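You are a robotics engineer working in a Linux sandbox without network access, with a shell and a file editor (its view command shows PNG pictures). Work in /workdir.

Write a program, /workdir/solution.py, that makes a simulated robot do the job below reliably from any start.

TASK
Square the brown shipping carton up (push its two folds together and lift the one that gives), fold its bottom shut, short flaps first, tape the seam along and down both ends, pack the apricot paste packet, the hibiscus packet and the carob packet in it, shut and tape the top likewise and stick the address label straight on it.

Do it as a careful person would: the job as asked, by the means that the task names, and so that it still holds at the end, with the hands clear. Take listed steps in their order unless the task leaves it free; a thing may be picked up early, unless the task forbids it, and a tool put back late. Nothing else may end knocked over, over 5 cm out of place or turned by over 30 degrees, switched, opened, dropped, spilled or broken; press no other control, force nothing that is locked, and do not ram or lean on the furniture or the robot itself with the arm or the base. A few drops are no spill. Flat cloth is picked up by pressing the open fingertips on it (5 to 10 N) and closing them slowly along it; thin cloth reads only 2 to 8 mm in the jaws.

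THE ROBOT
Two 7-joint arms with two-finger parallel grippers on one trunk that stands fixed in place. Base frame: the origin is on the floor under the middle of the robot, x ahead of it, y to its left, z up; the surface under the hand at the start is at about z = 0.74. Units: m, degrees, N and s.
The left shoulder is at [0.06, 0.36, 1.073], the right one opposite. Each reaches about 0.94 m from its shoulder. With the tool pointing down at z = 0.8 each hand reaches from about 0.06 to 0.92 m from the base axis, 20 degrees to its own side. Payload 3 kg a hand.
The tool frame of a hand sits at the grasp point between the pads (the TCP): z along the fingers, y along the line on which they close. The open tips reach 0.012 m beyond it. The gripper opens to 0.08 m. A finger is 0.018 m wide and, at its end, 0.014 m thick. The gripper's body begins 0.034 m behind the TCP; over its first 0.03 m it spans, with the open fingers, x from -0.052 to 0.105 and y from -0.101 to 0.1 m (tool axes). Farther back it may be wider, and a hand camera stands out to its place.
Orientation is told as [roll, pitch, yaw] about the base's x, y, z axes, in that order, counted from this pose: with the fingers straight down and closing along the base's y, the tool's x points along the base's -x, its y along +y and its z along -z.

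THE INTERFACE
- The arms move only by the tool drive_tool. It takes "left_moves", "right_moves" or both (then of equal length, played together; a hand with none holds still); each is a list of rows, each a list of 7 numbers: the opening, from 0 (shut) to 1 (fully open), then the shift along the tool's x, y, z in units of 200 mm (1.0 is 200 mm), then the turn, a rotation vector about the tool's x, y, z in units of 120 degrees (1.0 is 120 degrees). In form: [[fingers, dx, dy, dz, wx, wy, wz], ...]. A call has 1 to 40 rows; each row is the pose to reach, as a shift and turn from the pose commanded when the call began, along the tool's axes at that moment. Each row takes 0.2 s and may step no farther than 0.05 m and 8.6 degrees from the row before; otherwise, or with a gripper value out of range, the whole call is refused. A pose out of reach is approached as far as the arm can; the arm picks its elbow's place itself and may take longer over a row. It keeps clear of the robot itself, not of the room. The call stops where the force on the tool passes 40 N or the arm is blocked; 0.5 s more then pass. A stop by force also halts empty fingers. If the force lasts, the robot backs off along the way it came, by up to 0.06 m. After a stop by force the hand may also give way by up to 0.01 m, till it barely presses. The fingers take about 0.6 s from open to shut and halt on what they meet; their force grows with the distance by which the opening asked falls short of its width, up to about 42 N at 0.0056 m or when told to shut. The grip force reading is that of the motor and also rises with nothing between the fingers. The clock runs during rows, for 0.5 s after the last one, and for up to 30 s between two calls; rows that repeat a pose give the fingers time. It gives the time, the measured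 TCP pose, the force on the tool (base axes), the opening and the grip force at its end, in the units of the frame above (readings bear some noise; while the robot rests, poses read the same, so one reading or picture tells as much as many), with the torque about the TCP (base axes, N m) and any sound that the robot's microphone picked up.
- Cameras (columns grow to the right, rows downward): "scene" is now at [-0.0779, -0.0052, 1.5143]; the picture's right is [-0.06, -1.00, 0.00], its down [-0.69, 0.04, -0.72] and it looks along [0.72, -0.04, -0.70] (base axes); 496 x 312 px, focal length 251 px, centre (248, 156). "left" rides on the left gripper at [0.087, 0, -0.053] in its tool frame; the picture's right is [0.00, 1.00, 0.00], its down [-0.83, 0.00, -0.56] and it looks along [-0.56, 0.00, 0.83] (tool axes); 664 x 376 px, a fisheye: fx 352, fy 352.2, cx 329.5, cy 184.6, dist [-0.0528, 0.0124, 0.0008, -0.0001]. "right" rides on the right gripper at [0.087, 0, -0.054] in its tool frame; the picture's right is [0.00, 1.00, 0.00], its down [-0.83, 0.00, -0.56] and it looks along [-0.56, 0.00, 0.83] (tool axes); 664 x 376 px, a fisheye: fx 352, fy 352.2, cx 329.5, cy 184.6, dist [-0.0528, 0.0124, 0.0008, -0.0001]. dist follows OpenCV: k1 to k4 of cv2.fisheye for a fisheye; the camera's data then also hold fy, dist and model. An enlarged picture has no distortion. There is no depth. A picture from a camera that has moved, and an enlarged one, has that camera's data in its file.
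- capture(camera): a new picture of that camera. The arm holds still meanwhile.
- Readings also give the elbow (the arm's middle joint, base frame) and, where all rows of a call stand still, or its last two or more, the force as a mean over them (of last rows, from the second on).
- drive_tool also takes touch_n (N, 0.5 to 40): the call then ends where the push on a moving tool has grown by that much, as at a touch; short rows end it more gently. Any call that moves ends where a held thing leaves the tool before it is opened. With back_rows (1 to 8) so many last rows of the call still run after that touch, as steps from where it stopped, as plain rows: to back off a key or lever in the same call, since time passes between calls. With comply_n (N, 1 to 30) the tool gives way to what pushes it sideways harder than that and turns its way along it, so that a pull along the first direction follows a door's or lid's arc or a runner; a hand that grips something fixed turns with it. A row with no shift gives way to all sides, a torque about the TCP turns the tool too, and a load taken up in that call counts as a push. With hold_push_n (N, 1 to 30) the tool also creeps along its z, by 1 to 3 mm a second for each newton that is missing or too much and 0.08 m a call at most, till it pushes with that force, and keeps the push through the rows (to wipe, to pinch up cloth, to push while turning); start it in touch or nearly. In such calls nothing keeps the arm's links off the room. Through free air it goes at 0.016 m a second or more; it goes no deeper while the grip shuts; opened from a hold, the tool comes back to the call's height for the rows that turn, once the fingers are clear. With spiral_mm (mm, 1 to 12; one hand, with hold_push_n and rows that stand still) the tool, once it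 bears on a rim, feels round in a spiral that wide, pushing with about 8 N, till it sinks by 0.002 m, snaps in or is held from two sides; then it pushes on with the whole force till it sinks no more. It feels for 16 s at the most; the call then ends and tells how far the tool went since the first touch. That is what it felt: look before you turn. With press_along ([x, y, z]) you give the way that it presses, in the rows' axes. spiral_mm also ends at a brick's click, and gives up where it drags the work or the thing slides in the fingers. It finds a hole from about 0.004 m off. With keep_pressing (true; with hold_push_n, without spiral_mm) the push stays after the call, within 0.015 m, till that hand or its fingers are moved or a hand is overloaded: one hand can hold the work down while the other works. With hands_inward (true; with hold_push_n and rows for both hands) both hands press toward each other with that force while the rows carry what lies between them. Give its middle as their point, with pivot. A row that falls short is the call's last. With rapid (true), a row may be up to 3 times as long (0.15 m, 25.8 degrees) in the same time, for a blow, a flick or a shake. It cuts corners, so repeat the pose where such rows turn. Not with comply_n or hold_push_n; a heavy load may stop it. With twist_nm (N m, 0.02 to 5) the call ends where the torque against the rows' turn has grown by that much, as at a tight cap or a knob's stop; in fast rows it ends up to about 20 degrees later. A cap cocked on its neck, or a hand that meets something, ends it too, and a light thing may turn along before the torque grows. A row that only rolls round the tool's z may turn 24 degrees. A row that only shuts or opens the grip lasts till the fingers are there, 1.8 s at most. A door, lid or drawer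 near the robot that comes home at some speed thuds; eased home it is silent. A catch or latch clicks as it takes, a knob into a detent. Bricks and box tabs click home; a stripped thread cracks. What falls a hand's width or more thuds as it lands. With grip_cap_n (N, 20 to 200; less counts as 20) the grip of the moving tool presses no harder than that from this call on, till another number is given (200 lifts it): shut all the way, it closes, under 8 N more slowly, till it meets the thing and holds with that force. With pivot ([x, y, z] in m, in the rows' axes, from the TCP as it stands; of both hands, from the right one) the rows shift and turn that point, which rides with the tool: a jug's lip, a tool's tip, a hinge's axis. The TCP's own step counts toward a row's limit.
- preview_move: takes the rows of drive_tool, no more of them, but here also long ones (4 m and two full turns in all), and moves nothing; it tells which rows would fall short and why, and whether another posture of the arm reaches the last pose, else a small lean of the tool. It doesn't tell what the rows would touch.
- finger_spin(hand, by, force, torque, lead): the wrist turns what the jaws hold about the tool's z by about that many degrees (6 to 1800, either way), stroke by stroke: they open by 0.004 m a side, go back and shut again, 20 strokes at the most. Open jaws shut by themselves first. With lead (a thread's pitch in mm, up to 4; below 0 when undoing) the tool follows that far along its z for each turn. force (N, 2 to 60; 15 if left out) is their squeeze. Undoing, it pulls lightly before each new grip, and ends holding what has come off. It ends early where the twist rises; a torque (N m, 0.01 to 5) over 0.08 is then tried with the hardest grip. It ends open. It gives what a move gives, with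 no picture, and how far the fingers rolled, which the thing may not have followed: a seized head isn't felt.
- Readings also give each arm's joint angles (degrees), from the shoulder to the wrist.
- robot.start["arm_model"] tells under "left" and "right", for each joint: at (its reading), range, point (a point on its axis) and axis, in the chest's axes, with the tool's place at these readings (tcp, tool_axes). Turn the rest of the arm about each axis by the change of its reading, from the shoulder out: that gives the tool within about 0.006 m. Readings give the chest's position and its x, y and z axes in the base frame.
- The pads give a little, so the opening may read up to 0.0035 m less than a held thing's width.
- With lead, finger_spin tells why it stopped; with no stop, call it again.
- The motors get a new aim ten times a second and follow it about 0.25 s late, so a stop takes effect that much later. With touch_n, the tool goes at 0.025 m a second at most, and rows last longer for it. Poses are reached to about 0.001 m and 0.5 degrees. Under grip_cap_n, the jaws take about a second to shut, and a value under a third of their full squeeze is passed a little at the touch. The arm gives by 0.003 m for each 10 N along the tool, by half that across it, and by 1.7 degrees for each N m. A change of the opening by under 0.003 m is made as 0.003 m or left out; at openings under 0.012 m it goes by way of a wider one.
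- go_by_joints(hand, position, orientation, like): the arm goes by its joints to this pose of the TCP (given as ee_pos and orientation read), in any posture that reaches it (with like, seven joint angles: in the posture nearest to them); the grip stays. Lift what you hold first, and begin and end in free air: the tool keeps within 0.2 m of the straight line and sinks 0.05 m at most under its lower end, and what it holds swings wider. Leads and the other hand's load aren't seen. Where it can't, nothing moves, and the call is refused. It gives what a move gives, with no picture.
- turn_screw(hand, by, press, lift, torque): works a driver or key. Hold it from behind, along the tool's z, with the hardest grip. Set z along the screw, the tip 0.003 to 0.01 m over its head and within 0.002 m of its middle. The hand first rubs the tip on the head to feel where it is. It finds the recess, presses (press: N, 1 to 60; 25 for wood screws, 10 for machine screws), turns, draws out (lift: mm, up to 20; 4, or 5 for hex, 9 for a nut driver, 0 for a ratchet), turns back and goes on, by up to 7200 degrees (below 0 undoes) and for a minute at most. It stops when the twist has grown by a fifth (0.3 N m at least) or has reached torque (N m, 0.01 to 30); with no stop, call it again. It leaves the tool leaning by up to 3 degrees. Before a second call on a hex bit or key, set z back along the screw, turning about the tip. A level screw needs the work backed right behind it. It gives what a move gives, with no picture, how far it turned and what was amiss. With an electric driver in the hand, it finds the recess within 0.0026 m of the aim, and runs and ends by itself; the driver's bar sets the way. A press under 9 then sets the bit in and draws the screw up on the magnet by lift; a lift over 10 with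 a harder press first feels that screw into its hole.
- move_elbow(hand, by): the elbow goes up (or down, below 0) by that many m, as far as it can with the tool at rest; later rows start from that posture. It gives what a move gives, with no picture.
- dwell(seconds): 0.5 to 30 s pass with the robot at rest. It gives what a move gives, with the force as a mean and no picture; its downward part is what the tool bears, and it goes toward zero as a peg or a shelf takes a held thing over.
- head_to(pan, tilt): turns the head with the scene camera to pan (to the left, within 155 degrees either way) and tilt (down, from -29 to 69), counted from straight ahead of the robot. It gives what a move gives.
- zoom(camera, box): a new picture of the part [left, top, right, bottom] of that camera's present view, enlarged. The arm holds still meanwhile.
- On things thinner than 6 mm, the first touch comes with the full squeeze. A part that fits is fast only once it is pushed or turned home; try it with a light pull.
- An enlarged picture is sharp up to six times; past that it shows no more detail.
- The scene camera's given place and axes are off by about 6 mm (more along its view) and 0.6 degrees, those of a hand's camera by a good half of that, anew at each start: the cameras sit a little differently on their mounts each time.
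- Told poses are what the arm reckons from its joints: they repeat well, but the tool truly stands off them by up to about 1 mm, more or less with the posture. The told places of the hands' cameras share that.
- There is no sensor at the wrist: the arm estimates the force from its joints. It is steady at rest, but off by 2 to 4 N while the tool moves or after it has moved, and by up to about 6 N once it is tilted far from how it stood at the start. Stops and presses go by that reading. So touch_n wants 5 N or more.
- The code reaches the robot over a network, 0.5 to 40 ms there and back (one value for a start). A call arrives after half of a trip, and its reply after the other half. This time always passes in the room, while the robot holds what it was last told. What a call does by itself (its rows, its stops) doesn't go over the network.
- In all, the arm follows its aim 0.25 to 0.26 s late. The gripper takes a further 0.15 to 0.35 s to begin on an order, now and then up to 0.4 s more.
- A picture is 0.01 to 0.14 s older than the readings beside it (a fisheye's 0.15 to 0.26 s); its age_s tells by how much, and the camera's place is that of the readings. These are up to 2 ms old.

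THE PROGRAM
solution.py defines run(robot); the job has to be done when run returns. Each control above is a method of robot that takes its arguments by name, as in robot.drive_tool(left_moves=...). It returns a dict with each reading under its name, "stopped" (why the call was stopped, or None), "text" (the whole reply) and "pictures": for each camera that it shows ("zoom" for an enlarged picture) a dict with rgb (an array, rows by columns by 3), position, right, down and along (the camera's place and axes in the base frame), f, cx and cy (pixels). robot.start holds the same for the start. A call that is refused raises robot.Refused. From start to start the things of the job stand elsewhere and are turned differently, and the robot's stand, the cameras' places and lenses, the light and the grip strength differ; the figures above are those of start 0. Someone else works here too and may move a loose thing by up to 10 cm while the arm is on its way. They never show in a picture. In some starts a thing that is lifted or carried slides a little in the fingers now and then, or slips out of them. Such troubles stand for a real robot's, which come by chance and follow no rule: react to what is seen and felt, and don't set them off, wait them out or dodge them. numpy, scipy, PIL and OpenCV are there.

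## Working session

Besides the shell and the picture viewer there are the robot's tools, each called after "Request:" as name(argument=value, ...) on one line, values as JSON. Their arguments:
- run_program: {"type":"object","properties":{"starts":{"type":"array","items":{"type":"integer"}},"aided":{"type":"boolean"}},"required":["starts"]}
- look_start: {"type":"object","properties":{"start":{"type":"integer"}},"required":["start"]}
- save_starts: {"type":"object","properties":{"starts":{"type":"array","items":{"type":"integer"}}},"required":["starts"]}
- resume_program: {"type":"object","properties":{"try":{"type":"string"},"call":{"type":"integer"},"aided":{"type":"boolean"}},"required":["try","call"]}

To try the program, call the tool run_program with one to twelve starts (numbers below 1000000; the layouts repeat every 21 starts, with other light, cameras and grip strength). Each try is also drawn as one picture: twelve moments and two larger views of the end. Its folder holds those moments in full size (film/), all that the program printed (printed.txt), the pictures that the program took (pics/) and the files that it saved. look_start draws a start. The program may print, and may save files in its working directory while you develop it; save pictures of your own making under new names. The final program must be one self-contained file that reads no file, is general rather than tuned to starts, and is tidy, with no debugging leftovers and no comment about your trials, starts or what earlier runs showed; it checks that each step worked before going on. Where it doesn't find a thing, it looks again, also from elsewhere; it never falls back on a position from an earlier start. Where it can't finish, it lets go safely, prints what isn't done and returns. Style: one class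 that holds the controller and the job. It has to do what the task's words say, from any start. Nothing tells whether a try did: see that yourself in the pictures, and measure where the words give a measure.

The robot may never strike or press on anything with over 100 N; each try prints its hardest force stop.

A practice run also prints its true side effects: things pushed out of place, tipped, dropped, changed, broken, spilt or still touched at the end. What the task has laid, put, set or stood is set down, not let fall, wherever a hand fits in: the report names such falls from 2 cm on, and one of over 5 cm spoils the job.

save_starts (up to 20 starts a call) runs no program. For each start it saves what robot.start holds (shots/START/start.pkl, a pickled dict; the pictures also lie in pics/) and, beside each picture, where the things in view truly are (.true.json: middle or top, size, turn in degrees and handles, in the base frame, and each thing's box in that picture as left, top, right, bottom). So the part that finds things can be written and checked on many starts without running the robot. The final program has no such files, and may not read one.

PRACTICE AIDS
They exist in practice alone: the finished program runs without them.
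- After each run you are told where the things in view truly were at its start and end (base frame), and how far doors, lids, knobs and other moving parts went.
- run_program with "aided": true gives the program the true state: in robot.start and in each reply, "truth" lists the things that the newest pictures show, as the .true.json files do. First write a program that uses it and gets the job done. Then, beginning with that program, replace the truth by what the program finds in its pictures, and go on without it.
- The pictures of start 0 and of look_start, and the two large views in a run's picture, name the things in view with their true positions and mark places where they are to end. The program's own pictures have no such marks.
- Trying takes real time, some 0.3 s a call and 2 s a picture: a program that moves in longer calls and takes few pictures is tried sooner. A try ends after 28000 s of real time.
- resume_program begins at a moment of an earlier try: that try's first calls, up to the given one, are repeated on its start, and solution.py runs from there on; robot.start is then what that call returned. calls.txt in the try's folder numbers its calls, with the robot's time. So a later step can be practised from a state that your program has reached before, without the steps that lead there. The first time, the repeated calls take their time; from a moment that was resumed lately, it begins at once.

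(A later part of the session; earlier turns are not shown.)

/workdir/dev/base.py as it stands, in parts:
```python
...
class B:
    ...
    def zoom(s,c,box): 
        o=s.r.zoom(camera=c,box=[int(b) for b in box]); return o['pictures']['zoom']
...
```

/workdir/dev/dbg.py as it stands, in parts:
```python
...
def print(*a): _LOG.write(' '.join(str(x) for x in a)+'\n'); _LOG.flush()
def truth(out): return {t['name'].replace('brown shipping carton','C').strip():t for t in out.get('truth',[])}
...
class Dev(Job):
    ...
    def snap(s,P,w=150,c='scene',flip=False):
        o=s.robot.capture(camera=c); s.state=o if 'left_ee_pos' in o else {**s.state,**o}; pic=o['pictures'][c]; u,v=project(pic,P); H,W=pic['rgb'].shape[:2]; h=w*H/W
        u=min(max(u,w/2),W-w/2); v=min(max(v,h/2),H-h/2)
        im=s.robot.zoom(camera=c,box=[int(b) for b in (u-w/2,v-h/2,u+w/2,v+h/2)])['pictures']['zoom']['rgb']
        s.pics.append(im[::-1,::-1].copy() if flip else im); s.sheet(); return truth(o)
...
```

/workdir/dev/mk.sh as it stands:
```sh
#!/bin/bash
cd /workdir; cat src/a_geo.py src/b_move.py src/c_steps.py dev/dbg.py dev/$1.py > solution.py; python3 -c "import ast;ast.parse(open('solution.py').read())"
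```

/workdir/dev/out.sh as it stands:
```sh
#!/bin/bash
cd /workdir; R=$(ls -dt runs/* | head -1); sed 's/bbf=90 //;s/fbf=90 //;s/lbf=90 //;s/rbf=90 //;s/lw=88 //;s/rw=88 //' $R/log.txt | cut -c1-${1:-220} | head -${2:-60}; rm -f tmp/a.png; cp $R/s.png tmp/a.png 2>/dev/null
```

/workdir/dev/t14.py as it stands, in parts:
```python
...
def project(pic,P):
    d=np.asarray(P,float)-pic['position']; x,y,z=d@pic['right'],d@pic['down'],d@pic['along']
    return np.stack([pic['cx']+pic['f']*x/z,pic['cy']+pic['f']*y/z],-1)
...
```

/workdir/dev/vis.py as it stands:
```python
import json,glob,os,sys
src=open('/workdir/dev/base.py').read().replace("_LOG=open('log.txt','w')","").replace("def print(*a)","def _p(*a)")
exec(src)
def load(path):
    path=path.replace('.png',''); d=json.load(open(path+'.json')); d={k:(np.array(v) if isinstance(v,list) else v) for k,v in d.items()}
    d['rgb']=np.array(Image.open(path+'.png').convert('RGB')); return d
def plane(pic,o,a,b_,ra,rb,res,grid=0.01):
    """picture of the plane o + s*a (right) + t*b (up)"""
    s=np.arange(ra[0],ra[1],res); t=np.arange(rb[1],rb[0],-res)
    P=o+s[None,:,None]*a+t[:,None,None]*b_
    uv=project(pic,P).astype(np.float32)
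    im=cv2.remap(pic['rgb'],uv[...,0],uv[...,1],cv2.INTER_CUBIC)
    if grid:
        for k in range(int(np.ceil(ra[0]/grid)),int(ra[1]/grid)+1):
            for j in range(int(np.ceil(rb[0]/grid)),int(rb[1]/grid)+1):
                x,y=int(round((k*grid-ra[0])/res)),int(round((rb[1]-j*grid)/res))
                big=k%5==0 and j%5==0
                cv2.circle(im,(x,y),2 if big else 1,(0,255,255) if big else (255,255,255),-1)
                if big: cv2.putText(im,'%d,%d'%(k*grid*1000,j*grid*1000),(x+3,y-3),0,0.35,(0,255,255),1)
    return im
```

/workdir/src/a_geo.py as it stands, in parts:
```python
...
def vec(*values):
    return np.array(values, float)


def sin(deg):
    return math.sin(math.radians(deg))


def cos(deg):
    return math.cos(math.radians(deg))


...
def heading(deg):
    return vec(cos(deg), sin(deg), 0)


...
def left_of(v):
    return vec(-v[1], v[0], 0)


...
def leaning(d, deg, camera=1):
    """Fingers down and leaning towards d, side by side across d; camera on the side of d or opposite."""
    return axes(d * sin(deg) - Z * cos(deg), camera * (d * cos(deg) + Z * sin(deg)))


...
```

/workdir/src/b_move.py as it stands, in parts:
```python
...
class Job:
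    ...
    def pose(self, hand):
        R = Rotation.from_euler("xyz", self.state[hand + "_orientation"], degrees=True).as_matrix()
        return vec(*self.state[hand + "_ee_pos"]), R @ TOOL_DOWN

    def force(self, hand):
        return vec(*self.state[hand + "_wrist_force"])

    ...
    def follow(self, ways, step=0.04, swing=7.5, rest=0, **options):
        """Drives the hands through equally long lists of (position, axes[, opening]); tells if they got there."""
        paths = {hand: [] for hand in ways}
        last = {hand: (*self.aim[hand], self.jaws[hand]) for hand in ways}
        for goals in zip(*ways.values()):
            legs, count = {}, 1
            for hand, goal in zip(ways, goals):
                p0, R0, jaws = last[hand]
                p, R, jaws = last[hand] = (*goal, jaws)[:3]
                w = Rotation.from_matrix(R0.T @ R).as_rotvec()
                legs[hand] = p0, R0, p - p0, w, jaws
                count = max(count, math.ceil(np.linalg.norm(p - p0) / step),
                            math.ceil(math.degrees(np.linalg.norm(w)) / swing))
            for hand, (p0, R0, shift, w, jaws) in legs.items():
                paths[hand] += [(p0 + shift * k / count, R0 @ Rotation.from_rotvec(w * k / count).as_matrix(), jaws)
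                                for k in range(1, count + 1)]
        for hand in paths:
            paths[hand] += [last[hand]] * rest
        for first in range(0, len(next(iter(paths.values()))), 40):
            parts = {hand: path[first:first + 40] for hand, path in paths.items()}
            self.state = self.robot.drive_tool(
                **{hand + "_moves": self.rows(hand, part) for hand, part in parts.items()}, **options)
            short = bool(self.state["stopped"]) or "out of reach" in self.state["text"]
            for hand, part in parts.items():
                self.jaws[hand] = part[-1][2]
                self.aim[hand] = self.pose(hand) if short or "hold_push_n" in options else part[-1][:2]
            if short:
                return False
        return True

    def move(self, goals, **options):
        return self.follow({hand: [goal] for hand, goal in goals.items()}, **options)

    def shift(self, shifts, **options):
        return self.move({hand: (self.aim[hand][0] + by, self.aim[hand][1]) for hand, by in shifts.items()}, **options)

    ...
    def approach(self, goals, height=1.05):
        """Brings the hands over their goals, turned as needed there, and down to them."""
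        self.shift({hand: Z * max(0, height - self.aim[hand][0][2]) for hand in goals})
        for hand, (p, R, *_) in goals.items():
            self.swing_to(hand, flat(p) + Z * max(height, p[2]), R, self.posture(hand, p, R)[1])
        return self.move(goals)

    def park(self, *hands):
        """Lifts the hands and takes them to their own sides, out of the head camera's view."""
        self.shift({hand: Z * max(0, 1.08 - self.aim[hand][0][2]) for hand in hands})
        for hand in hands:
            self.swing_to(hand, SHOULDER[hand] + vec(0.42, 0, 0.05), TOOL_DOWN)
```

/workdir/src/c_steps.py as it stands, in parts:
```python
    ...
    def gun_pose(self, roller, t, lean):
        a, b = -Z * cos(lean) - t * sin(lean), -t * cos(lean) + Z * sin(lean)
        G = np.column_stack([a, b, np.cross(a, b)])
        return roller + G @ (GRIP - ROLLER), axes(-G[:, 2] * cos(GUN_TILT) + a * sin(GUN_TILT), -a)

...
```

View /workdir/runs/034_start0/film.png

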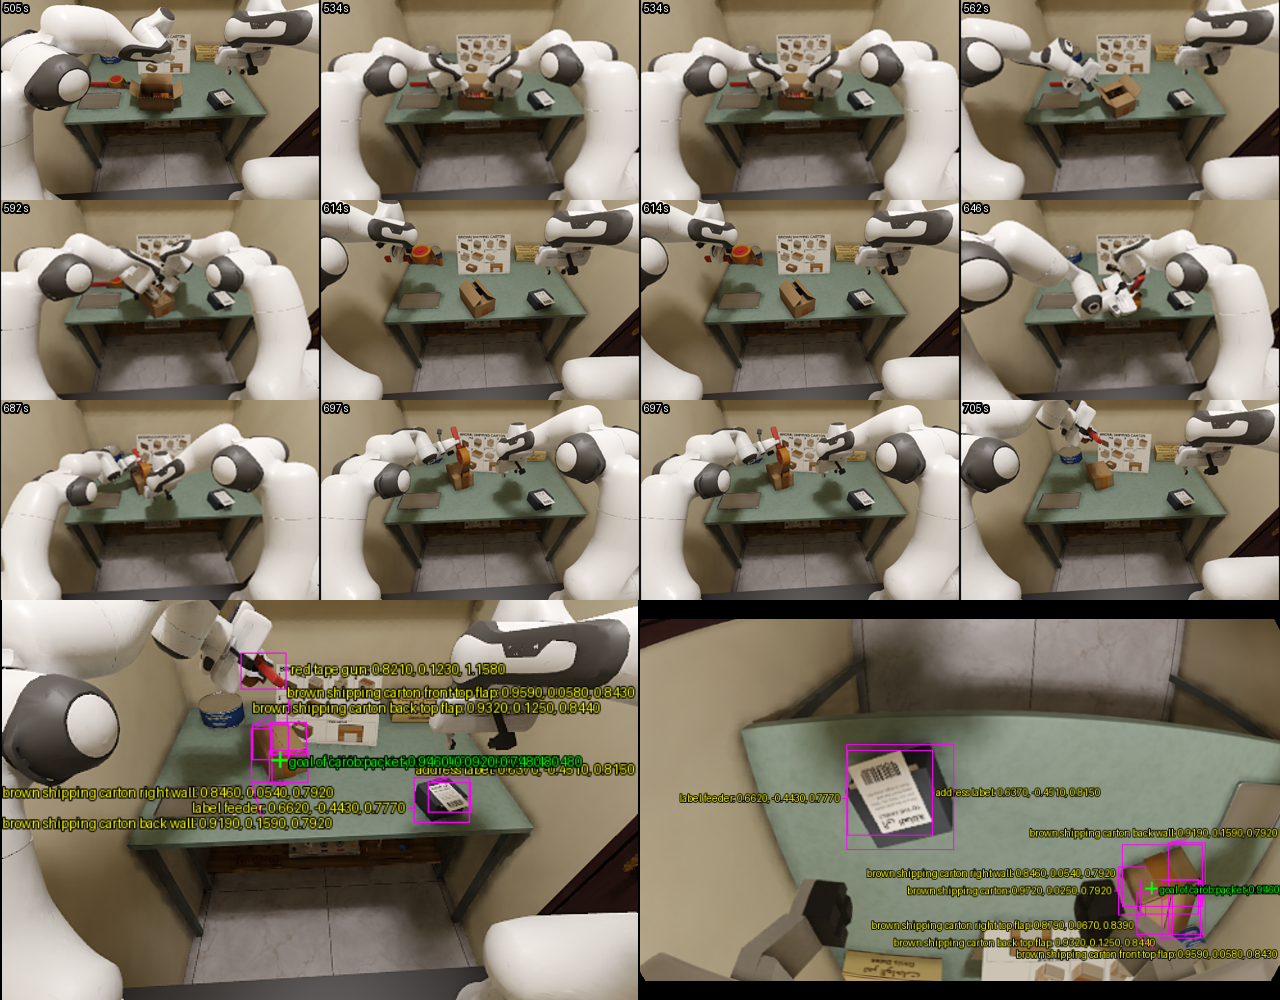

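```bash
cd /workdir; sed -n 347,353p runs/034_start0/calls.txt; cat >> dev/dbg.py <<'E'
def tapelog(j,c,t,top):
    n=left_of(t)
    def lg(tag):
        f=j.force('left'); g=j.force('right'); p,R=j.pose('left'); p0,R0=j.gun_pose(vec(0,0,0),t,0); P=p-R@R0.T@p0-c
        pa,Ra=j.aim['left']; A=pa-Ra@R0.T@p0-c
        T=truth(j.state); G=T.get('red tape gun'); C=T.get('C'); gg=np.round(1000*R.T@(G['centre']-p)) if G else None
        print(j.robot.n,tag,'s=%.1f(%.1f) n=%.1f h=%.1f(%.1f)'%(1000*P@t,1000*A@t,1000*P@n,1000*(P[2]-top),1000*(A[2]-top)),'F t%.1f z%.1f'%(f@t,f[2]),'T%.2f'%(vec(*j.state['left_torque'])@n),'op%.1f'%(1000*j.state['left_opening']),'R t%.1f z%.1f'%(g@t,g[2]),'gun',gg,'box %.0f'%(1000*(C['centre']-c)@t) if C else '')
    return lg
E
cat > dev/f10.py <<'E'
def run(robot):
    j=Dev(robot); j.robot.n=352; j.jaws={'left':0,'right':1}; j.walls=[(vec(0,0.535,0),-Y),(vec(0,-0.71,0),Y)]; top=0.845
    c=vec(0.6783,-0.0261,0); t=heading(26); n=left_of(t); lg=tapelog(j,c,t,top)
    T=j.snap(c+0.9*Z); print({k:v['centre'] for k,v in T.items() if 'top flap' in k})
    G=lambda s,h,l=-25: j.gun_pose(c+s*t+(top+h)*Z,t,l)
    lg('start'); j.shift({'right':-0.004*Z},step=0.002); lg('hold')
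    for s in (-0.13,-0.124,-0.121,-0.118,-0.115):
        j.move({'left':G(s,-0.057)},step=0.002); lg('press')
    for h in (-0.045,-0.03,-0.015,-0.002):
        j.move({'left':G(-0.115,h)},step=0.003); lg('up')
    for s,h in ((-0.113,0.005),(-0.106,0.01),(-0.09,0.01),(-0.075,0.009)):
        j.move({'left':G(s,h)},step=0.003); lg('on')
    j.shift({'right':0.03*Z},step=0.01); lg('off'); j.shift({'right':0.05*Z-0.15*n}); lg('off')
    j.snap(c-0.1*t+top*Z,90); j.snap(c-0.1*t+top*Z,200,'right')
    for s in (-0.06,-0.04,-0.02,0):
        j.move({'left':G(s,0.008,-25+(s+0.075)*500)},step=0.004); lg('on')
    j.snap(c-0.1*t+top*Z,90)
E
dev/mk.sh f10
```

```text
347 625.0 s drive_tool
348 625.8 s drive_tool
349 628.5 s go_by_joints
350 629.8 s drive_tool
351 630.9 s drive_tool
352 633.8 s drive_tool
353 637.0 s drive_tool
```

Request:
resume_program(try="034_start0", call=352, aided=true)

```text
start 0: the program ran to its end; ended at 669 s after 28 calls; force stops 0; side effects: parcel gun is still touched; picture: runs/035_start0/film.png
truly, at the start (base frame, m): brown shipping carton middle [0.688, 0.038, 0.742], turned -85.0 degrees; apricot paste packet middle [0.73, 0.441, 0.759], turned -1.0 degrees; brown shipping carton inside top [0.643, 0.034, 0.813], turned -85.0 degrees; hibiscus packet middle [0.729, 0.356, 0.764], turned -1.0 degrees; carob packet middle [0.727, 0.271, 0.762], turned -1.0 degrees; address label middle [0.637, -0.451, 0.815], turned -73.0 degrees; brown shipping carton back wall middle [0.7, -0.102, 0.751], turned to 178.0 degrees (shut 90.0, open 0.0); brown shipping carton back bottom flap middle [0.614, -0.109, 0.751], turned to 0.0 degrees (shut 90.0, open 0.0); brown shipping carton back top flap middle [0.786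, -0.094, 0.751], turned to 0.0 degrees (shut 90.0, open 0.0); packet tray middle [0.729, 0.356, 0.746], turned -91.0 degrees; brown shipping carton front bottom flap middle [0.602, 0.03, 0.742], turned to 0.0 degrees (shut 90.0, open 0.0); brown shipping carton left wall middle [0.685, 0.073, 0.748], turned to 2.0 degrees (shut 90.0, open 0.0); brown shipping carton front top flap middle [0.774, 0.045, 0.742], turned to 0.0 degrees (shut 90.0, open 0.0); brown shipping carton left bottom flap middle [0.603, 0.066, 0.748], turned to 0.0 degrees (shut 90.0, open 0.0); label feeder middle [0.662, -0.443, 0.777], turned -73.0 degrees; brown shipping carton left top flap middle [0.767, 0.08, 0.748], turned to 0.0 degrees (shut 90.0, open 0.0)
truly, at the end (base frame, m): brown shipping carton middle [0.809, -0.042, 0.792], turned -156.0 degrees; address label middle [0.637, -0.451, 0.815], turned -73.0 degrees; red tape gun middle [0.661, -0.034, 1.0], turned -160.0 degrees; brown shipping carton front top flap middle [0.795, -0.01, 0.843], turned to 89.9 degrees (shut 90.0, open 0.0); brown shipping carton right top flap middle [0.714, -0.005, 0.839], turned to 89.7 degrees (shut 90.0, open 0.0); brown shipping carton right wall middle [0.682, -0.02, 0.792], turned to 89.3 degrees (shut 90.0, open 0.0); brown shipping carton back top flap middle [0.764, 0.056, 0.843], turned to 89.9 degrees (shut 90.0, open 0.0); brown shipping carton left top flap middle [0.845, 0.052, 0.839], turned to 89.7 degrees (shut 90.0, open 0.0); brown shipping carton left wall middle [0.877, 0.066, 0.792], turned to 89.3 degrees (shut 90.0, open 0.0); brown shipping carton back wall middle [0.75, 0.088, 0.792], turned to 90.7 degrees (shut 90.0, open 0.0); brown shipping carton back bottom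 flap middle [0.764, 0.056, 0.742], turned to 90.0 degrees (shut 90.0, open 0.0); parcel leaflet middle [1.114, -0.104, 0.873], turned -91.0 degrees; label feeder middle [0.662, -0.443, 0.777], turned -73.0 degrees
truly, parts that move: brown shipping carton back wall turns from 90 (shut) to 0 (open) degrees: 178 at the start, 90.7 to 178 on the way, 90.7 at the end; brown shipping carton back bottom flap turns from 90 (shut) to 0 (open) degrees: 0 at the start, 0 to 90 on the way, 90 at the end; brown shipping carton back top flap turns from 90 (shut) to 0 (open) degrees: 0 at the start, 0 to 90.4 on the way, 89.9 at the end; brown shipping carton front bottom flap turns from 90 (shut) to 0 (open) degrees: 0 at the start, 0 to 0 on the way, 0 at the end; brown shipping carton left wall turns from 90 (shut) to 0 (open) degrees: 2 at the start, 2 to 89.3 on the way, 89.3 at the end; brown shipping carton front top flap turns from 90 (shut) to 0 (open) degrees: 0 at the start, 0 to 90.3 on the way, 89.9 at the end; brown shipping carton left bottom flap turns from 90 (shut) to 0 (open) degrees: 0 at the start, 0 to 0 on the way, 0 at the end; brown shipping carton left top flap turns from 90 (shut) to 0 (open) degrees: 0 at the start, 0 to 89.7 on the way, 89.7 at the end
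```

```bash
cd /workdir; dev/out.sh 200
```

```text
{'C front top flap': [0.695, -0.059, 0.845], 'C back top flap': [0.662, 0.005, 0.845]}
354 start s=-143.0(-143.0) n=1.8 h=-57.3(-57.3) F t3.7 z-6.4 T0.23 op21.9 R t-0.5 z8.5 gun [-59.  16.  -5.] box 1
355 hold s=-143.1(-143.0) n=1.9 h=-57.2(-57.3) F t3.6 z-6.5 T0.19 op21.9 R t-2.9 z11.0 gun [-59.  16.  -5.] box 1
356 press s=-130.7(-130.0) n=0.1 h=-56.9(-57.0) F t3.2 z-6.0 T0.24 op21.9 R t-2.6 z10.6 gun [-59.  17.  -4.] box 1
357 press s=-124.4(-124.0) n=-0.5 h=-57.0(-57.0) F t3.5 z-5.9 T0.13 op21.9 R t-2.6 z10.7 gun [-59.  17.  -5.] box 1
358 press s=-123.2(-121.0) n=0.0 h=-57.6(-57.0) F t1.2 z-6.8 T0.51 op21.9 R t-2.6 z10.7 gun [-59.  17.  -5.] box 1
   NOTE 359 drive_tool ['heard: rip']
359 press s=-123.0(-118.0) n=-0.1 h=-58.5(-57.0) F t-2.2 z-5.9 T0.82 op21.9 R t-2.0 z10.6 gun [-59.  17.  -4.] box 1
360 press s=-122.5(-115.0) n=-0.4 h=-59.8(-57.0) F t-2.4 z-4.9 T1.14 op21.9 R t0.7 z10.3 gun [-59.  17.  -5.] box 1
361 up s=-121.7(-115.0) n=-0.2 h=-48.1(-45.0) F t-0.9 z-8.2 T1.11 op21.9 R t0.5 z10.4 gun [-59.  17.  -4.] box 1
   NOTE 362 drive_tool ['heard: snap, rip']
362 up s=-121.7(-115.0) n=-0.2 h=-33.3(-30.0) F t-0.9 z-7.9 T1.00 op21.9 R t0.5 z10.3 gun [-59.  17.  -4.] box 1
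363 up s=-121.5(-115.0) n=-0.3 h=-18.2(-15.0) F t-0.5 z-8.1 T1.14 op21.9 R t0.6 z10.2 gun [-59.  17.  -5.] box 1
   NOTE 364 drive_tool ['heard: rip']
364 up s=-121.5(-115.0) n=-0.4 h=-5.4(-2.0) F t-1.8 z-8.1 T1.22 op21.9 R t0.3 z10.3 gun [-59.  18.  -5.] box 1
365 on s=-120.7(-113.0) n=-1.3 h=2.6(5.0) F t-2.7 z-6.3 T1.05 op22.0 R t0.5 z10.2 gun [-59.  17.  -5.] box 1
   NOTE 366 drive_tool ['heard: rip']
366 on s=-113.4(-106.0) n=-3.3 h=10.8(10.0) F t-4.2 z-1.4 T0.87 op22.0 R t1.0 z10.0 gun [-59.  18.  -5.] box 1
367 on s=-103.1(-90.0) n=-5.6 h=15.6(10.0) F t-13.2 z11.1 T1.29 op22.9 R t2.9 z8.9 gun [-57.  21.  -5.] box 1
368 on s=-89.2(-75.0) n=-9.5 h=21.8(9.0) F t-15.5 z23.9 T1.30 op24.5 R t3.6 z8.0 gun [-54.  25.  -6.] box 1
369 off s=-74.5(-75.0) n=0.1 h=9.3(9.0) F t4.5 z-6.2 T0.13 op21.9 R t-0.4 z-1.7 gun [-57.  17.  -5.] box 43
370 off s=-74.6(-75.0) n=0.2 h=9.2(9.0) F t3.6 z-6.7 T0.24 op21.9 R t-0.1 z-2.3 gun [-57.  17.  -5.] box 43
375 on s=-61.1(-60.0) n=-1.1 h=8.1(8.0) F t0.7 z-5.2 T0.47 op21.9 R t-0.7 z-2.0 gun [-57.  17.  -5.] box 52
376 on s=-39.1(-40.0) n=-0.5 h=8.0(8.0) F t2.6 z-6.2 T0.24 op21.9 R t-0.7 z-1.6 gun [-57.  18.  -5.] box 73
377 on s=-20.8(-20.0) n=-0.9 h=7.9(8.0) F t1.6 z-3.9 T0.40 op21.9 R t-0.4 z-1.2 gun [-57.  17.  -4.] box 90
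378 on s=0.7(-0.0) n=-0.2 h=8.1(8.0) F t1.9 z-4.8 T0.17 op21.9 R t-0.3 z-1.2 gun [-57.  17.  -5.] box 111
```

View /workdir/tmp/a.png

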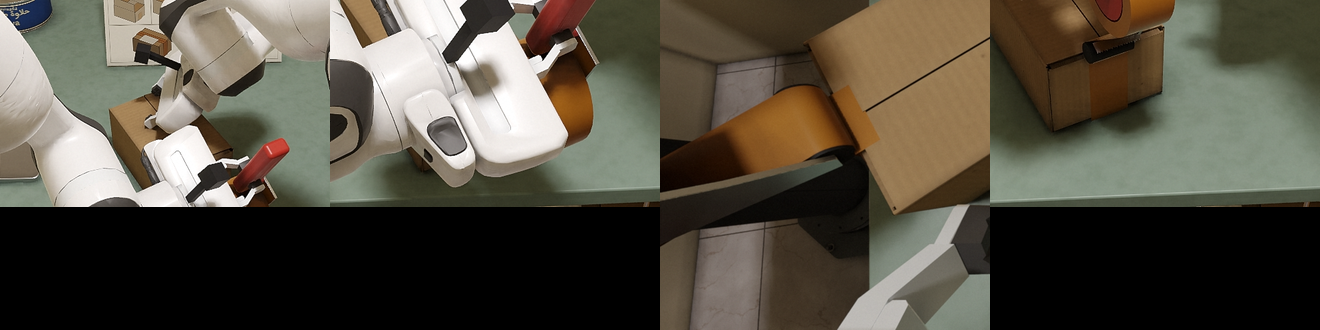

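```bash
cd /workdir; grep  NOTE runs/026_start0/log.txt | cut -c1-150 | head; grep  NOTE runs/028_start0/log.txt | cut -c1-150 | head; ls runs/035_start0/pics; ls runs/0{05,06,07,22,23,24,25}_start0/pics | head -60 | tr '\n' ' '
```

```text
   NOTE 123 drive_tool ['heard: rip']
   NOTE 124 drive_tool ['heard: rip']
   NOTE 125 drive_tool ['heard: rip']
   NOTE 127 drive_tool ['heard: rip']
   NOTE 130 drive_tool ['heard: rip']
   NOTE 137 drive_tool ['heard: rip']
   NOTE 138 drive_tool ['heard: rip']
   NOTE 139 drive_tool ['heard: rip']
   NOTE 140 drive_tool ['heard: rip']
   NOTE 155 drive_tool ['heard: rip']
   NOTE 156 drive_tool ['heard: rip']
   NOTE 157 drive_tool ['heard: rip']
   NOTE 159 drive_tool ['heard: snap']
417_scene.json
417_scene.png
418_zoom.json
418_zoom.png
435_scene.json
435_scene.png
436_zoom.json
436_zoom.png
437_right.json
437_right.png
438_zoom.json
438_zoom.png
443_scene.json
443_scene.png
444_zoom.json
444_zoom.png
runs/005_start0/pics: 000_left.json 000_left.png 000_right.json 000_right.png 000_scene.json 000_scene.png 003_scene.json 003_scene.png 004_zoom.json 004_zoom.png 005_scene.json 005_scene.png 006_left.json 006_left.png 007_right.json 007_right.png 015_scene.json 015_scene.png 016_zoom.json 016_zoom.png 023_scene.json 023_scene.png 024_zoom.json 024_zoom.png 028_scene.json 028_scene.png 029_zoom.json 029_zoom.png 032_scene.json 032_scene.png  runs/006_start0/pics: 000_left.json 000_left.png 000_right.json 000_right.png 000_scene.json 000_scene.png 007_scene.json 007_scene.png 008_zoom.json 008_zoom.png 009_right.json 009_right.png 014_scene.json 014_scene.png 015_zoom.json 015_zoom.png 022_scene.json 022_scene.png 023_zoom.json 023_zoom.png 028_scene.json 028_scene.png 029_zoom.json 029_zoom.png  runs/007_start0/pics: 000_left.json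 
```

```bash
cd /workdir; cat > dev/f10.py <<'E'
def run(robot):
    j=Dev(robot); j.robot.n=334; j.jaws={'left':0.7,'right':0.7}; j.walls=[(vec(0,0.535,0),-Y),(vec(0,-0.71,0),Y)]
    j.approach({'left':(vec(0.83,0.15,0.9),leaning(X,10,-1),1)},1.0)
    o=j.robot.capture(camera='left'); print(truth(o).get('red tape gun'))
    j.snap(vec(0.86,0.16,0.79),240,'left')
    j.park('left')
E
dev/mk.sh f10
```

```text
(no output)
```

Request:
resume_program(try="034_start0", call=334, aided=true)

```text
start 0: the program ran to its end; ended at 613 s after 9 calls; force stops 0; side effects: none; picture: runs/036_start0/film.png
truly, at the start (base frame, m): brown shipping carton middle [0.688, 0.038, 0.742], turned -85.0 degrees; apricot paste packet middle [0.73, 0.441, 0.759], turned -1.0 degrees; brown shipping carton inside top [0.643, 0.034, 0.813], turned -85.0 degrees; hibiscus packet middle [0.729, 0.356, 0.764], turned -1.0 degrees; carob packet middle [0.727, 0.271, 0.762], turned -1.0 degrees; address label middle [0.637, -0.451, 0.815], turned -73.0 degrees; brown shipping carton back wall middle [0.7, -0.102, 0.751], turned to 178.0 degrees (shut 90.0, open 0.0); brown shipping carton back bottom flap middle [0.614, -0.109, 0.751], turned to 0.0 degrees (shut 90.0, open 0.0); brown shipping carton back top flap middle [0.786, -0.094, 0.751], turned to 0.0 degrees (shut 90.0, open 0.0); packet tray middle [0.729, 0.356, 0.746], turned -91.0 degrees; brown shipping carton front bottom flap middle [0.602, 0.03, 0.742], turned to 0.0 degrees (shut 90.0, open 0.0); brown shipping carton left wall middle [0.685, 0.073, 0.748], turned to 2.0 degrees (shut 90.0, open 0.0); brown shipping carton front top flap middle [0.774, 0.045, 0.742], turned to 0.0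 degrees (shut 90.0, open 0.0); brown shipping carton left bottom flap middle [0.603, 0.066, 0.748], turned to 0.0 degrees (shut 90.0, open 0.0); label feeder middle [0.662, -0.443, 0.777], turned -73.0 degrees; brown shipping carton left top flap middle [0.767, 0.08, 0.748], turned to 0.0 degrees (shut 90.0, open 0.0)
truly, at the end (base frame, m): brown shipping carton middle [0.71, -0.091, 0.792], turned -154.0 degrees; brown shipping carton inside top [0.679, -0.027, 0.748], turned -154.0 degrees; carob packet middle [0.74, 0.003, 0.765], turned -65.0 degrees; address label middle [0.637, -0.451, 0.815], turned -73.0 degrees; label feeder middle [0.662, -0.443, 0.777], turned -73.0 degrees; brown shipping carton right top flap middle [0.614, -0.058, 0.841], turned to 87.2 degrees (shut 90.0, open 0.0); brown shipping carton front top flap middle [0.699, -0.068, 0.867], turned to 47.2 degrees (shut 90.0, open 0.0); brown shipping carton right wall middle [0.582, -0.074, 0.792], turned to 89.2 degrees (shut 90.0, open 0.0)
truly, parts that move: brown shipping carton back wall turns from 90 (shut) to 0 (open) degrees: 178 at the start, 90.8 to 178 on the way, 90.8 at the end; brown shipping carton back bottom flap turns from 90 (shut) to 0 (open) degrees: 0 at the start, 0 to 90 on the way, 90 at the end; brown shipping carton back top flap turns from 90 (shut) to 0 (open) degrees: 0 at the start, 0 to 48.6 on the way, 48.6 at the end; brown shipping carton front bottom flap turns from 90 (shut) to 0 (open) degrees: 0 at the start, 0 to 0 on the way, 0 at the end; brown shipping carton left wall turns from 90 (shut) to 0 (open) degrees: 2 at the start, 2 to 89.2 on the way, 89.2 at the end; brown shipping carton front top flap turns from 90 (shut) to 0 (open) degrees: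 0 at the start, 0 to 47.2 on the way, 47.2 at the end; brown shipping carton left bottom flap turns from 90 (shut) to 0 (open) degrees: 0 at the start, 0 to 0 on the way, 0 at the end; brown shipping carton left top flap turns from 90 (shut) to 0 (open) degrees: 0 at the start, 0 to 87.1 on the way, 87.1 at the end
```

```bash
cd /workdir; dev/out.sh 200; R=$(ls -dt runs/* | head -1); ls $R/pics; python3 - <<E
exec(open('/workdir/dev/vis.py').read())
p=load(sorted(glob.glob('$R/pics/*_zoom.png'))[-1])
a=np.array([np.cos(np.radians(-91)),np.sin(np.radians(-91)),0]); b=np.cross([0,0,1],a)
im=plane(p,np.array([0.895,0.301,0.793]),a,b,(0.06,0.21),(-0.11,0.02),0.00025,0.01)
Image.fromarray(im).save('/workdir/tmp/a.png')
E
```

```text
{'name': 'red tape gun', 'centre': [0.895, 0.301, 0.769], 'size': [0.307, 0.125, 0.058], 'yaw': -90.0, 'tilt': 0, 'foot_top_z': [0.74, 0.798], 'handles': [[0.878, 0.394, 0.769]]}
400_left.json
400_left.png
401_left.json
401_left.png
402_zoom.json
402_zoom.png
```

View /workdir/tmp/a.png

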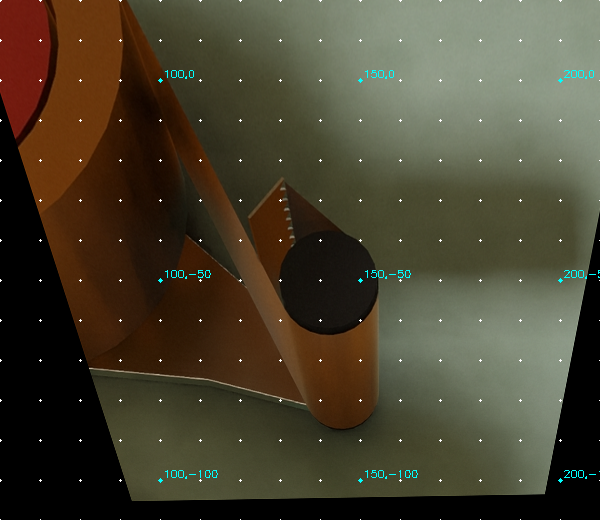

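```bash
cd /workdir; python3 - <<E
from PIL import Image
import glob
a=Image.open('runs/035_start0/pics/444_zoom.png').crop((60,0,300,230)).resize((600,575),Image.LANCZOS)
fs=sorted(glob.glob('runs/026_start0/pics/*zoom.png')); print(fs)
b=Image.open(fs[-1]); b=b.resize((b.size[0]*3//2,b.size[1]*3//2),Image.LANCZOS)
m=Image.new('RGB',(600+b.size[0],575)); m.paste(a,(0,0)); m.paste(b,(600,0)); m.save('tmp/a.png')
E
```

```text
['runs/026_start0/pics/145_zoom.png', 'runs/026_start0/pics/165_zoom.png', 'runs/026_start0/pics/169_zoom.png', 'runs/026_start0/pics/176_zoom.png']
```

View /workdir/tmp/a.png

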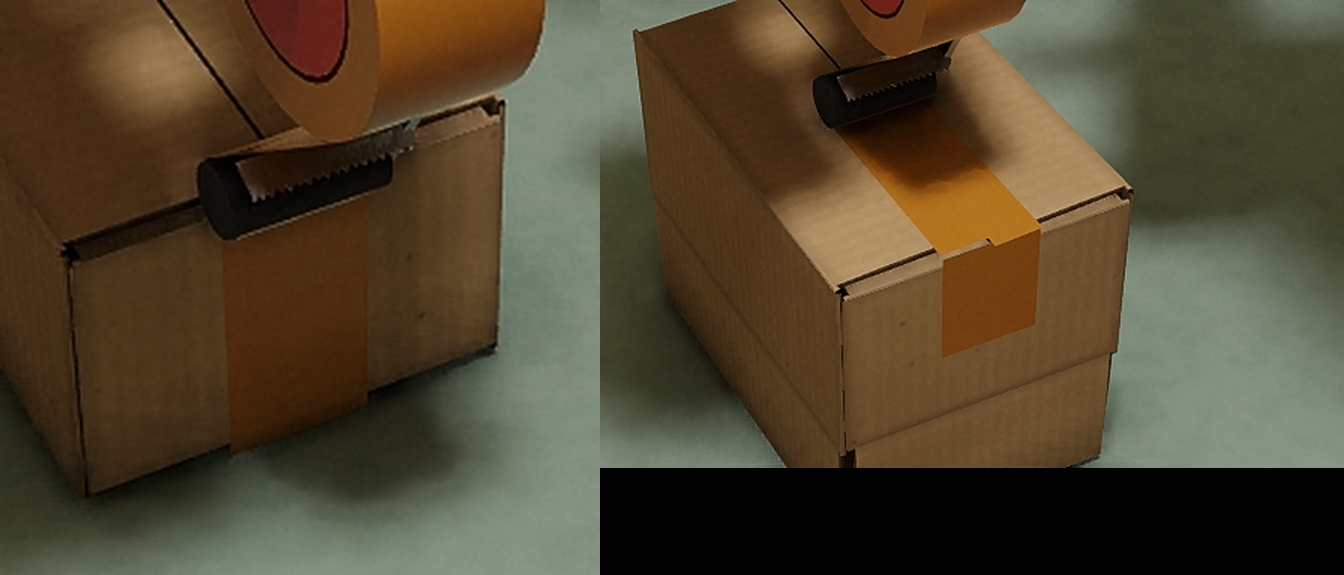

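```bash
cd /workdir; cat > dev/f10.py <<'E'
def run(robot):
    j=Dev(robot); j.robot.n=352; j.jaws={'left':0,'right':1}; j.walls=[(vec(0,0.535,0),-Y),(vec(0,-0.71,0),Y)]; top=0.845
    c=vec(0.6783,-0.0261,0); t=heading(26); n=left_of(t); lg=tapelog(j,c,t,top)
    T=truth(j.robot.capture(camera='scene'))
    G=lambda s,h,l=-25: j.gun_pose(c+s*t+(top+h)*Z,t,l)
    j.shift({'right':-0.006*Z},step=0.002); lg('hold')
    for s in (-0.13,-0.123,-0.119):
        j.move({'left':G(s,-0.038)},step=0.002); lg('press')
    for h in (-0.03,-0.015,-0.002):
        j.move({'left':G(-0.119,h)},step=0.003); lg('up')
    for s,h in ((-0.116,0.007),(-0.108,0.012),(-0.09,0.012),(-0.075,0.012)):
        j.move({'left':G(s,h)},step=0.003); lg('on')
    j.shift({'right':0.03*Z},step=0.01); lg('off'); j.shift({'right':0.05*Z-0.15*n}); lg('off')
    for s in (-0.06,-0.04,-0.02,0):
        j.move({'left':G(s,0.011,-25+(s+0.075)*500)},step=0.004); lg('on')
    j.snap(c-0.1*t+top*Z,90)
E
dev/mk.sh f10
```

```text
(no output)
```

Request:
resume_program(try="034_start0", call=352, aided=true)

```text
start 0: the program ran to its end; ended at 667 s after 20 calls; force stops 0; side effects: parcel gun is still touched; picture: runs/037_start0/film.png
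truly, at the start (base frame, m): brown shipping carton middle [0.688, 0.038, 0.742], turned -85.0 degrees; apricot paste packet middle [0.73, 0.441, 0.759], turned -1.0 degrees; brown shipping carton inside top [0.643, 0.034, 0.813], turned -85.0 degrees; hibiscus packet middle [0.729, 0.356, 0.764], turned -1.0 degrees; carob packet middle [0.727, 0.271, 0.762], turned -1.0 degrees; address label middle [0.637, -0.451, 0.815], turned -73.0 degrees; brown shipping carton back wall middle [0.7, -0.102, 0.751], turned to 178.0 degrees (shut 90.0, open 0.0); brown shipping carton back bottom flap middle [0.614, -0.109, 0.751], turned to 0.0 degrees (shut 90.0, open 0.0); brown shipping carton back top flap middle [0.786, -0.094, 0.751], turned to 0.0 degrees (shut 90.0, open 0.0); packet tray middle [0.729, 0.356, 0.746], turned -91.0 degrees; brown shipping carton front bottom flap middle [0.602, 0.03, 0.742], turned to 0.0 degrees (shut 90.0, open 0.0); brown shipping carton left wall middle [0.685, 0.073, 0.748], turned to 2.0 degrees (shut 90.0, open 0.0); brown shipping carton front top flap middle [0.774, 0.045, 0.742], turned to 0.0 degrees (shut 90.0, open 0.0); brown shipping carton left bottom flap middle [0.603, 0.066, 0.748], turned to 0.0 degrees (shut 90.0, open 0.0); label feeder middle [0.662, -0.443, 0.777], turned -73.0 degrees; brown shipping carton left top flap middle [0.767, 0.08, 0.748], turned to 0.0 degrees (shut 90.0, open 0.0)
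truly, at the end (base frame, m): brown shipping carton middle [0.711, -0.091, 0.792], turned -154.0 degrees; address label middle [0.637, -0.451, 0.815], turned -73.0 degrees; red tape gun middle [0.661, -0.035, 1.005], turned -158.0 degrees; brown shipping carton front top flap middle [0.695, -0.059, 0.843], turned to 90.3 degrees (shut 90.0, open 0.0); brown shipping carton left top flap middle [0.743, 0.004, 0.839], turned to 90.0 degrees (shut 90.0, open 0.0); brown shipping carton left wall middle [0.774, 0.02, 0.792], turned to 89.2 degrees (shut 90.0, open 0.0); brown shipping carton back top flap middle [0.662, 0.005, 0.843], turned to 90.2 degrees (shut 90.0, open 0.0); brown shipping carton right top flap middle [0.614, -0.058, 0.839], turned to 90.0 degrees (shut 90.0, open 0.0); brown shipping carton right wall middle [0.582, -0.074, 0.792], turned to 89.2 degrees (shut 90.0, open 0.0); brown shipping carton back wall middle [0.646, 0.037, 0.792], turned to 90.8 degrees (shut 90.0, open 0.0); parcel leaflet middle [1.114, -0.104, 0.873], turned -91.0 degrees; label feeder middle [0.662, -0.443, 0.777], turned -73.0 degrees
truly, parts that move: brown shipping carton back wall turns from 90 (shut) to 0 (open) degrees: 178 at the start, 90.8 to 178 on the way, 90.8 at the end; brown shipping carton back bottom flap turns from 90 (shut) to 0 (open) degrees: 0 at the start, 0 to 0 on the way, 0 at the end; brown shipping carton back top flap turns from 90 (shut) to 0 (open) degrees: 0 at the start, 0 to 90.3 on the way, 90.2 at the end; brown shipping carton front bottom flap turns from 90 (shut) to 0 (open) degrees: 0 at the start, 0 to 90 on the way, 90 at the end; brown shipping carton left wall turns from 90 (shut) to 0 (open) degrees: 2 at the start, 2 to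 89.2 on the way, 89.2 at the end; brown shipping carton front top flap turns from 90 (shut) to 0 (open) degrees: 0 at the start, 0 to 90.3 on the way, 90.3 at the end; brown shipping carton left bottom flap turns from 90 (shut) to 0 (open) degrees: 0 at the start, 0 to 0 on the way, 0 at the end; brown shipping carton left top flap turns from 90 (shut) to 0 (open) degrees: 0 at the start, 0 to 90 on the way, 90 at the end
```

```bash
cd /workdir; dev/out.sh 200
```

```text
354 hold s=-143.1(-143.0) n=1.9 h=-57.2(-57.3) F t3.8 z-6.5 T0.19 op21.9 R t-3.6 z14.2 gun [-59.  16.  -5.] box 1
355 press s=-130.9(-130.0) n=-0.1 h=-37.8(-38.0) F t2.1 z-7.7 T0.20 op21.9 R t-3.6 z14.4 gun [-60.  17.  -4.] box 1
356 press s=-123.3(-123.0) n=-0.2 h=-38.5(-38.0) F t2.1 z-7.0 T0.35 op21.9 R t-3.7 z14.4 gun [-59.  16.  -5.] box 1
357 press s=-123.1(-119.0) n=-0.1 h=-39.4(-38.0) F t-1.3 z-6.1 T0.76 op21.9 R t-3.2 z14.1 gun [-59.  17.  -4.] box 1
358 up s=-123.2(-119.0) n=0.2 h=-32.7(-30.0) F t0.4 z-6.8 T0.77 op21.9 R t-3.1 z14.1 gun [-59.  17.  -4.] box 1
359 up s=-123.0(-119.0) n=0.0 h=-17.3(-15.0) F t0.7 z-7.5 T0.92 op21.9 R t-2.9 z13.8 gun [-59.  17.  -4.] box 1
360 up s=-122.9(-119.0) n=-0.0 h=-3.6(-2.0) F t2.2 z-6.3 T0.75 op21.9 R t-3.0 z14.0 gun [-59.  17.  -4.] box 1
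   NOTE 361 drive_tool ['heard: rip']
361 on s=-117.6(-116.0) n=-1.1 h=8.1(7.0) F t0.6 z-3.2 T0.42 op21.9 R t-2.6 z13.9 gun [-59.  17.  -4.] box 1
362 on s=-112.8(-108.0) n=-0.9 h=12.2(12.0) F t-3.2 z-1.4 T0.69 op21.9 R t-2.3 z13.5 gun [-60.  17.  -5.] box 1
   NOTE 363 drive_tool ['heard: rip']
363 on s=-87.4(-90.0) n=-0.5 h=15.1(12.0) F t3.3 z-0.1 T-0.50 op21.9 R t-2.8 z14.0 gun [-59.  17.  -5.] box 1
364 on s=-72.4(-75.0) n=-0.4 h=15.0(12.0) F t2.4 z-2.1 T-0.32 op21.9 R t-2.7 z13.7 gun [-59.  16.  -5.] box 1
365 off s=-72.0(-75.0) n=-0.4 h=15.3(12.0) F t3.1 z-2.1 T-0.37 op21.9 R t-0.5 z-1.7 gun [-59.  17.  -5.] box 1
   NOTE 366 drive_tool ['heard: rip']
366 off s=-71.9(-75.0) n=-0.5 h=15.2(12.0) F t2.7 z-2.5 T-0.34 op21.9 R t-0.2 z0.0 gun [-59.  17.  -5.] box 1
367 on s=-56.1(-60.0) n=-2.5 h=15.1(11.0) F t1.1 z0.9 T-0.40 op21.9 R t-0.2 z-0.2 gun [-59.  17.  -5.] box 1
   NOTE 368 drive_tool ['heard: rip, rip']
368 on s=-36.1(-40.0) n=-2.3 h=15.3(11.0) F t2.9 z3.0 T-0.48 op21.9 R t-0.2 z-0.2 gun [-59.  17.  -5.] box 1
   NOTE 369 drive_tool ['heard: rip']
369 on s=-17.4(-20.0) n=-2.3 h=15.6(11.0) F t1.2 z0.9 T-0.17 op21.9 R t-0.2 z-0.2 gun [-59.  17.  -4.] box 1
370 on s=0.4(-0.0) n=-3.2 h=15.5(11.0) F t3.3 z5.8 T0.24 op21.9 R t-0.5 z-0.4 gun [-59.  17.  -5.] box 1
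```

View /workdir/tmp/a.png

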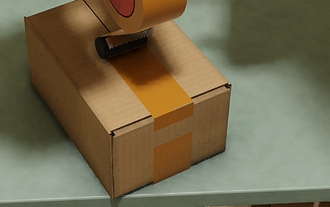

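```bash
cd /workdir; python3 - <<E
exec(open('/workdir/dev/vis.py').read())
ims=[]
for f,c,yaw,top in ((sorted(glob.glob('runs/037_start0/pics/*_zoom.png'))[-1],(0.6793,-0.0256),26,0.845),('runs/035_start0/pics/444_zoom.png',(0.7796,0.024),24,0.845),('runs/026_start0/pics/176_zoom.png',(0.6805,-0.029),25,0.914)):
    p=load(f); t=np.array([np.cos(np.radians(yaw)),np.sin(np.radians(yaw)),0]); n=np.cross([0,0,1],t)
    ims.append(plane(p,np.array([*c,top])-0.1085*t,-n,np.array([0,0,1.]),(-0.09,0.09),(-0.125,0.02),0.0004,0.01))
Image.fromarray(np.hstack(ims)).save('/workdir/tmp/a.png')
E
```

```text
(no output)
```

View /workdir/tmp/a.png

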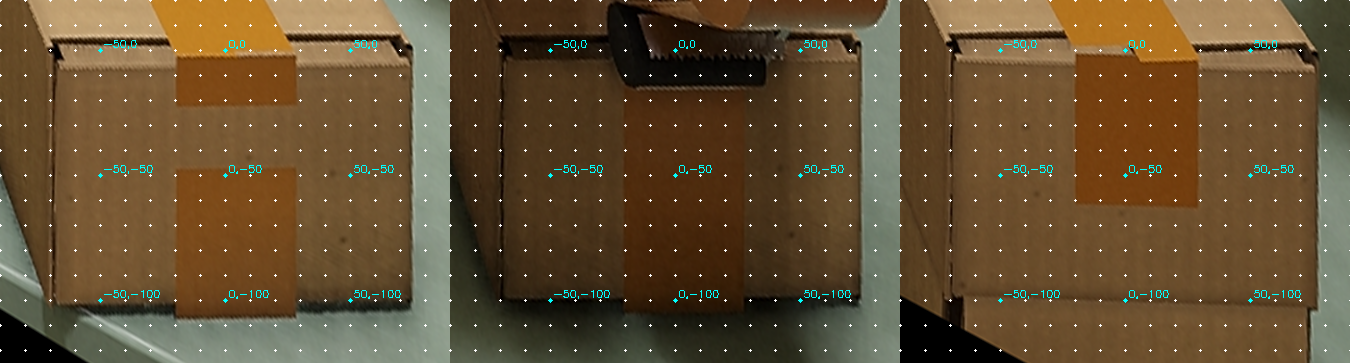

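```bash
cd /workdir; ls runs/028_start0/pics runs/029_start0/pics runs/030_start0/pics | grep png | tr '\n' ' '; ls pics tmp | head -60 | tr '\n' ' '; grep -l "leaflet" runs/*/pics/*.json 2>/dev/null | head -3; python3 - <<E
exec(open('/workdir/dev/vis.py').read())
# best picture of the leaflet among all saved ones
best=[]
for f in glob.glob('runs/*/pics/*.png'):
    d=json.load(open(f.replace('.png','.json'))); d={k:(np.array(v) if isinstance(v,list) else v) for k,v in d.items()}
    P=np.array([[1.114,-0.104+y,0.873+z] for y in (-0.15,0.15) for z in (-0.08,0.08)])
    if ((P-d['position'])@d['along']).min()<0.05: continue
    uv=project(d,P); W,H=Image.open(f).size
    if uv.min()>-20 and uv[:,0].max()<W+20 and uv[:,1].max()<H+20: best.append((np.linalg.norm(uv[0]-uv[2]),f))
print(sorted(best)[-4:])
E
```

```text
209_scene.png 210_zoom.png 212_zoom.png 226_scene.png 227_scene.png 228_zoom.png 241_scene.png 242_zoom.png 253_scene.png 254_zoom.png 255_scene.png 255_scene.png 265_scene.png 266_zoom.png 269_scene.png 279_scene.png 288_scene.png 289_zoom.png 293_scene.png 294_scene.png 307_scene.png 308_zoom.png 319_scene.png 320_zoom.png 331_scene.png 332_zoom.png pics:  tmp: a.png b.png c.png l0.png r0.png s0.png scenes0.png scenes1.png [(np.float64(182.80775567648314), 'runs/019_start0/pics/059_zoom.png'), (np.float64(225.64122487512918), 'runs/002_start0/pics/009_right.png'), (np.float64(249.2144455304868), 'runs/002_start0/pics/003_zoom.png'), (np.float64(411.664597316852), 'runs/002_start0/pics/010_zoom.png')]
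```

```bash
cd /workdir; python3 - <<E
from PIL import Image
a=Image.open('runs/002_start0/pics/010_zoom.png'); b=Image.open('runs/029_start0/pics/242_zoom.png'); c=Image.open('runs/029_start0/pics/254_zoom.png'); print(a.size,b.size)
m=Image.new('RGB',(a.size[0]+500,max(a.size[1],624))); m.paste(a,(0,0)); m.paste(b,(a.size[0],0)); m.paste(c,(a.size[0],312)); m.save('tmp/a.png')
E
```

```text
(664, 664) (496, 312)
```

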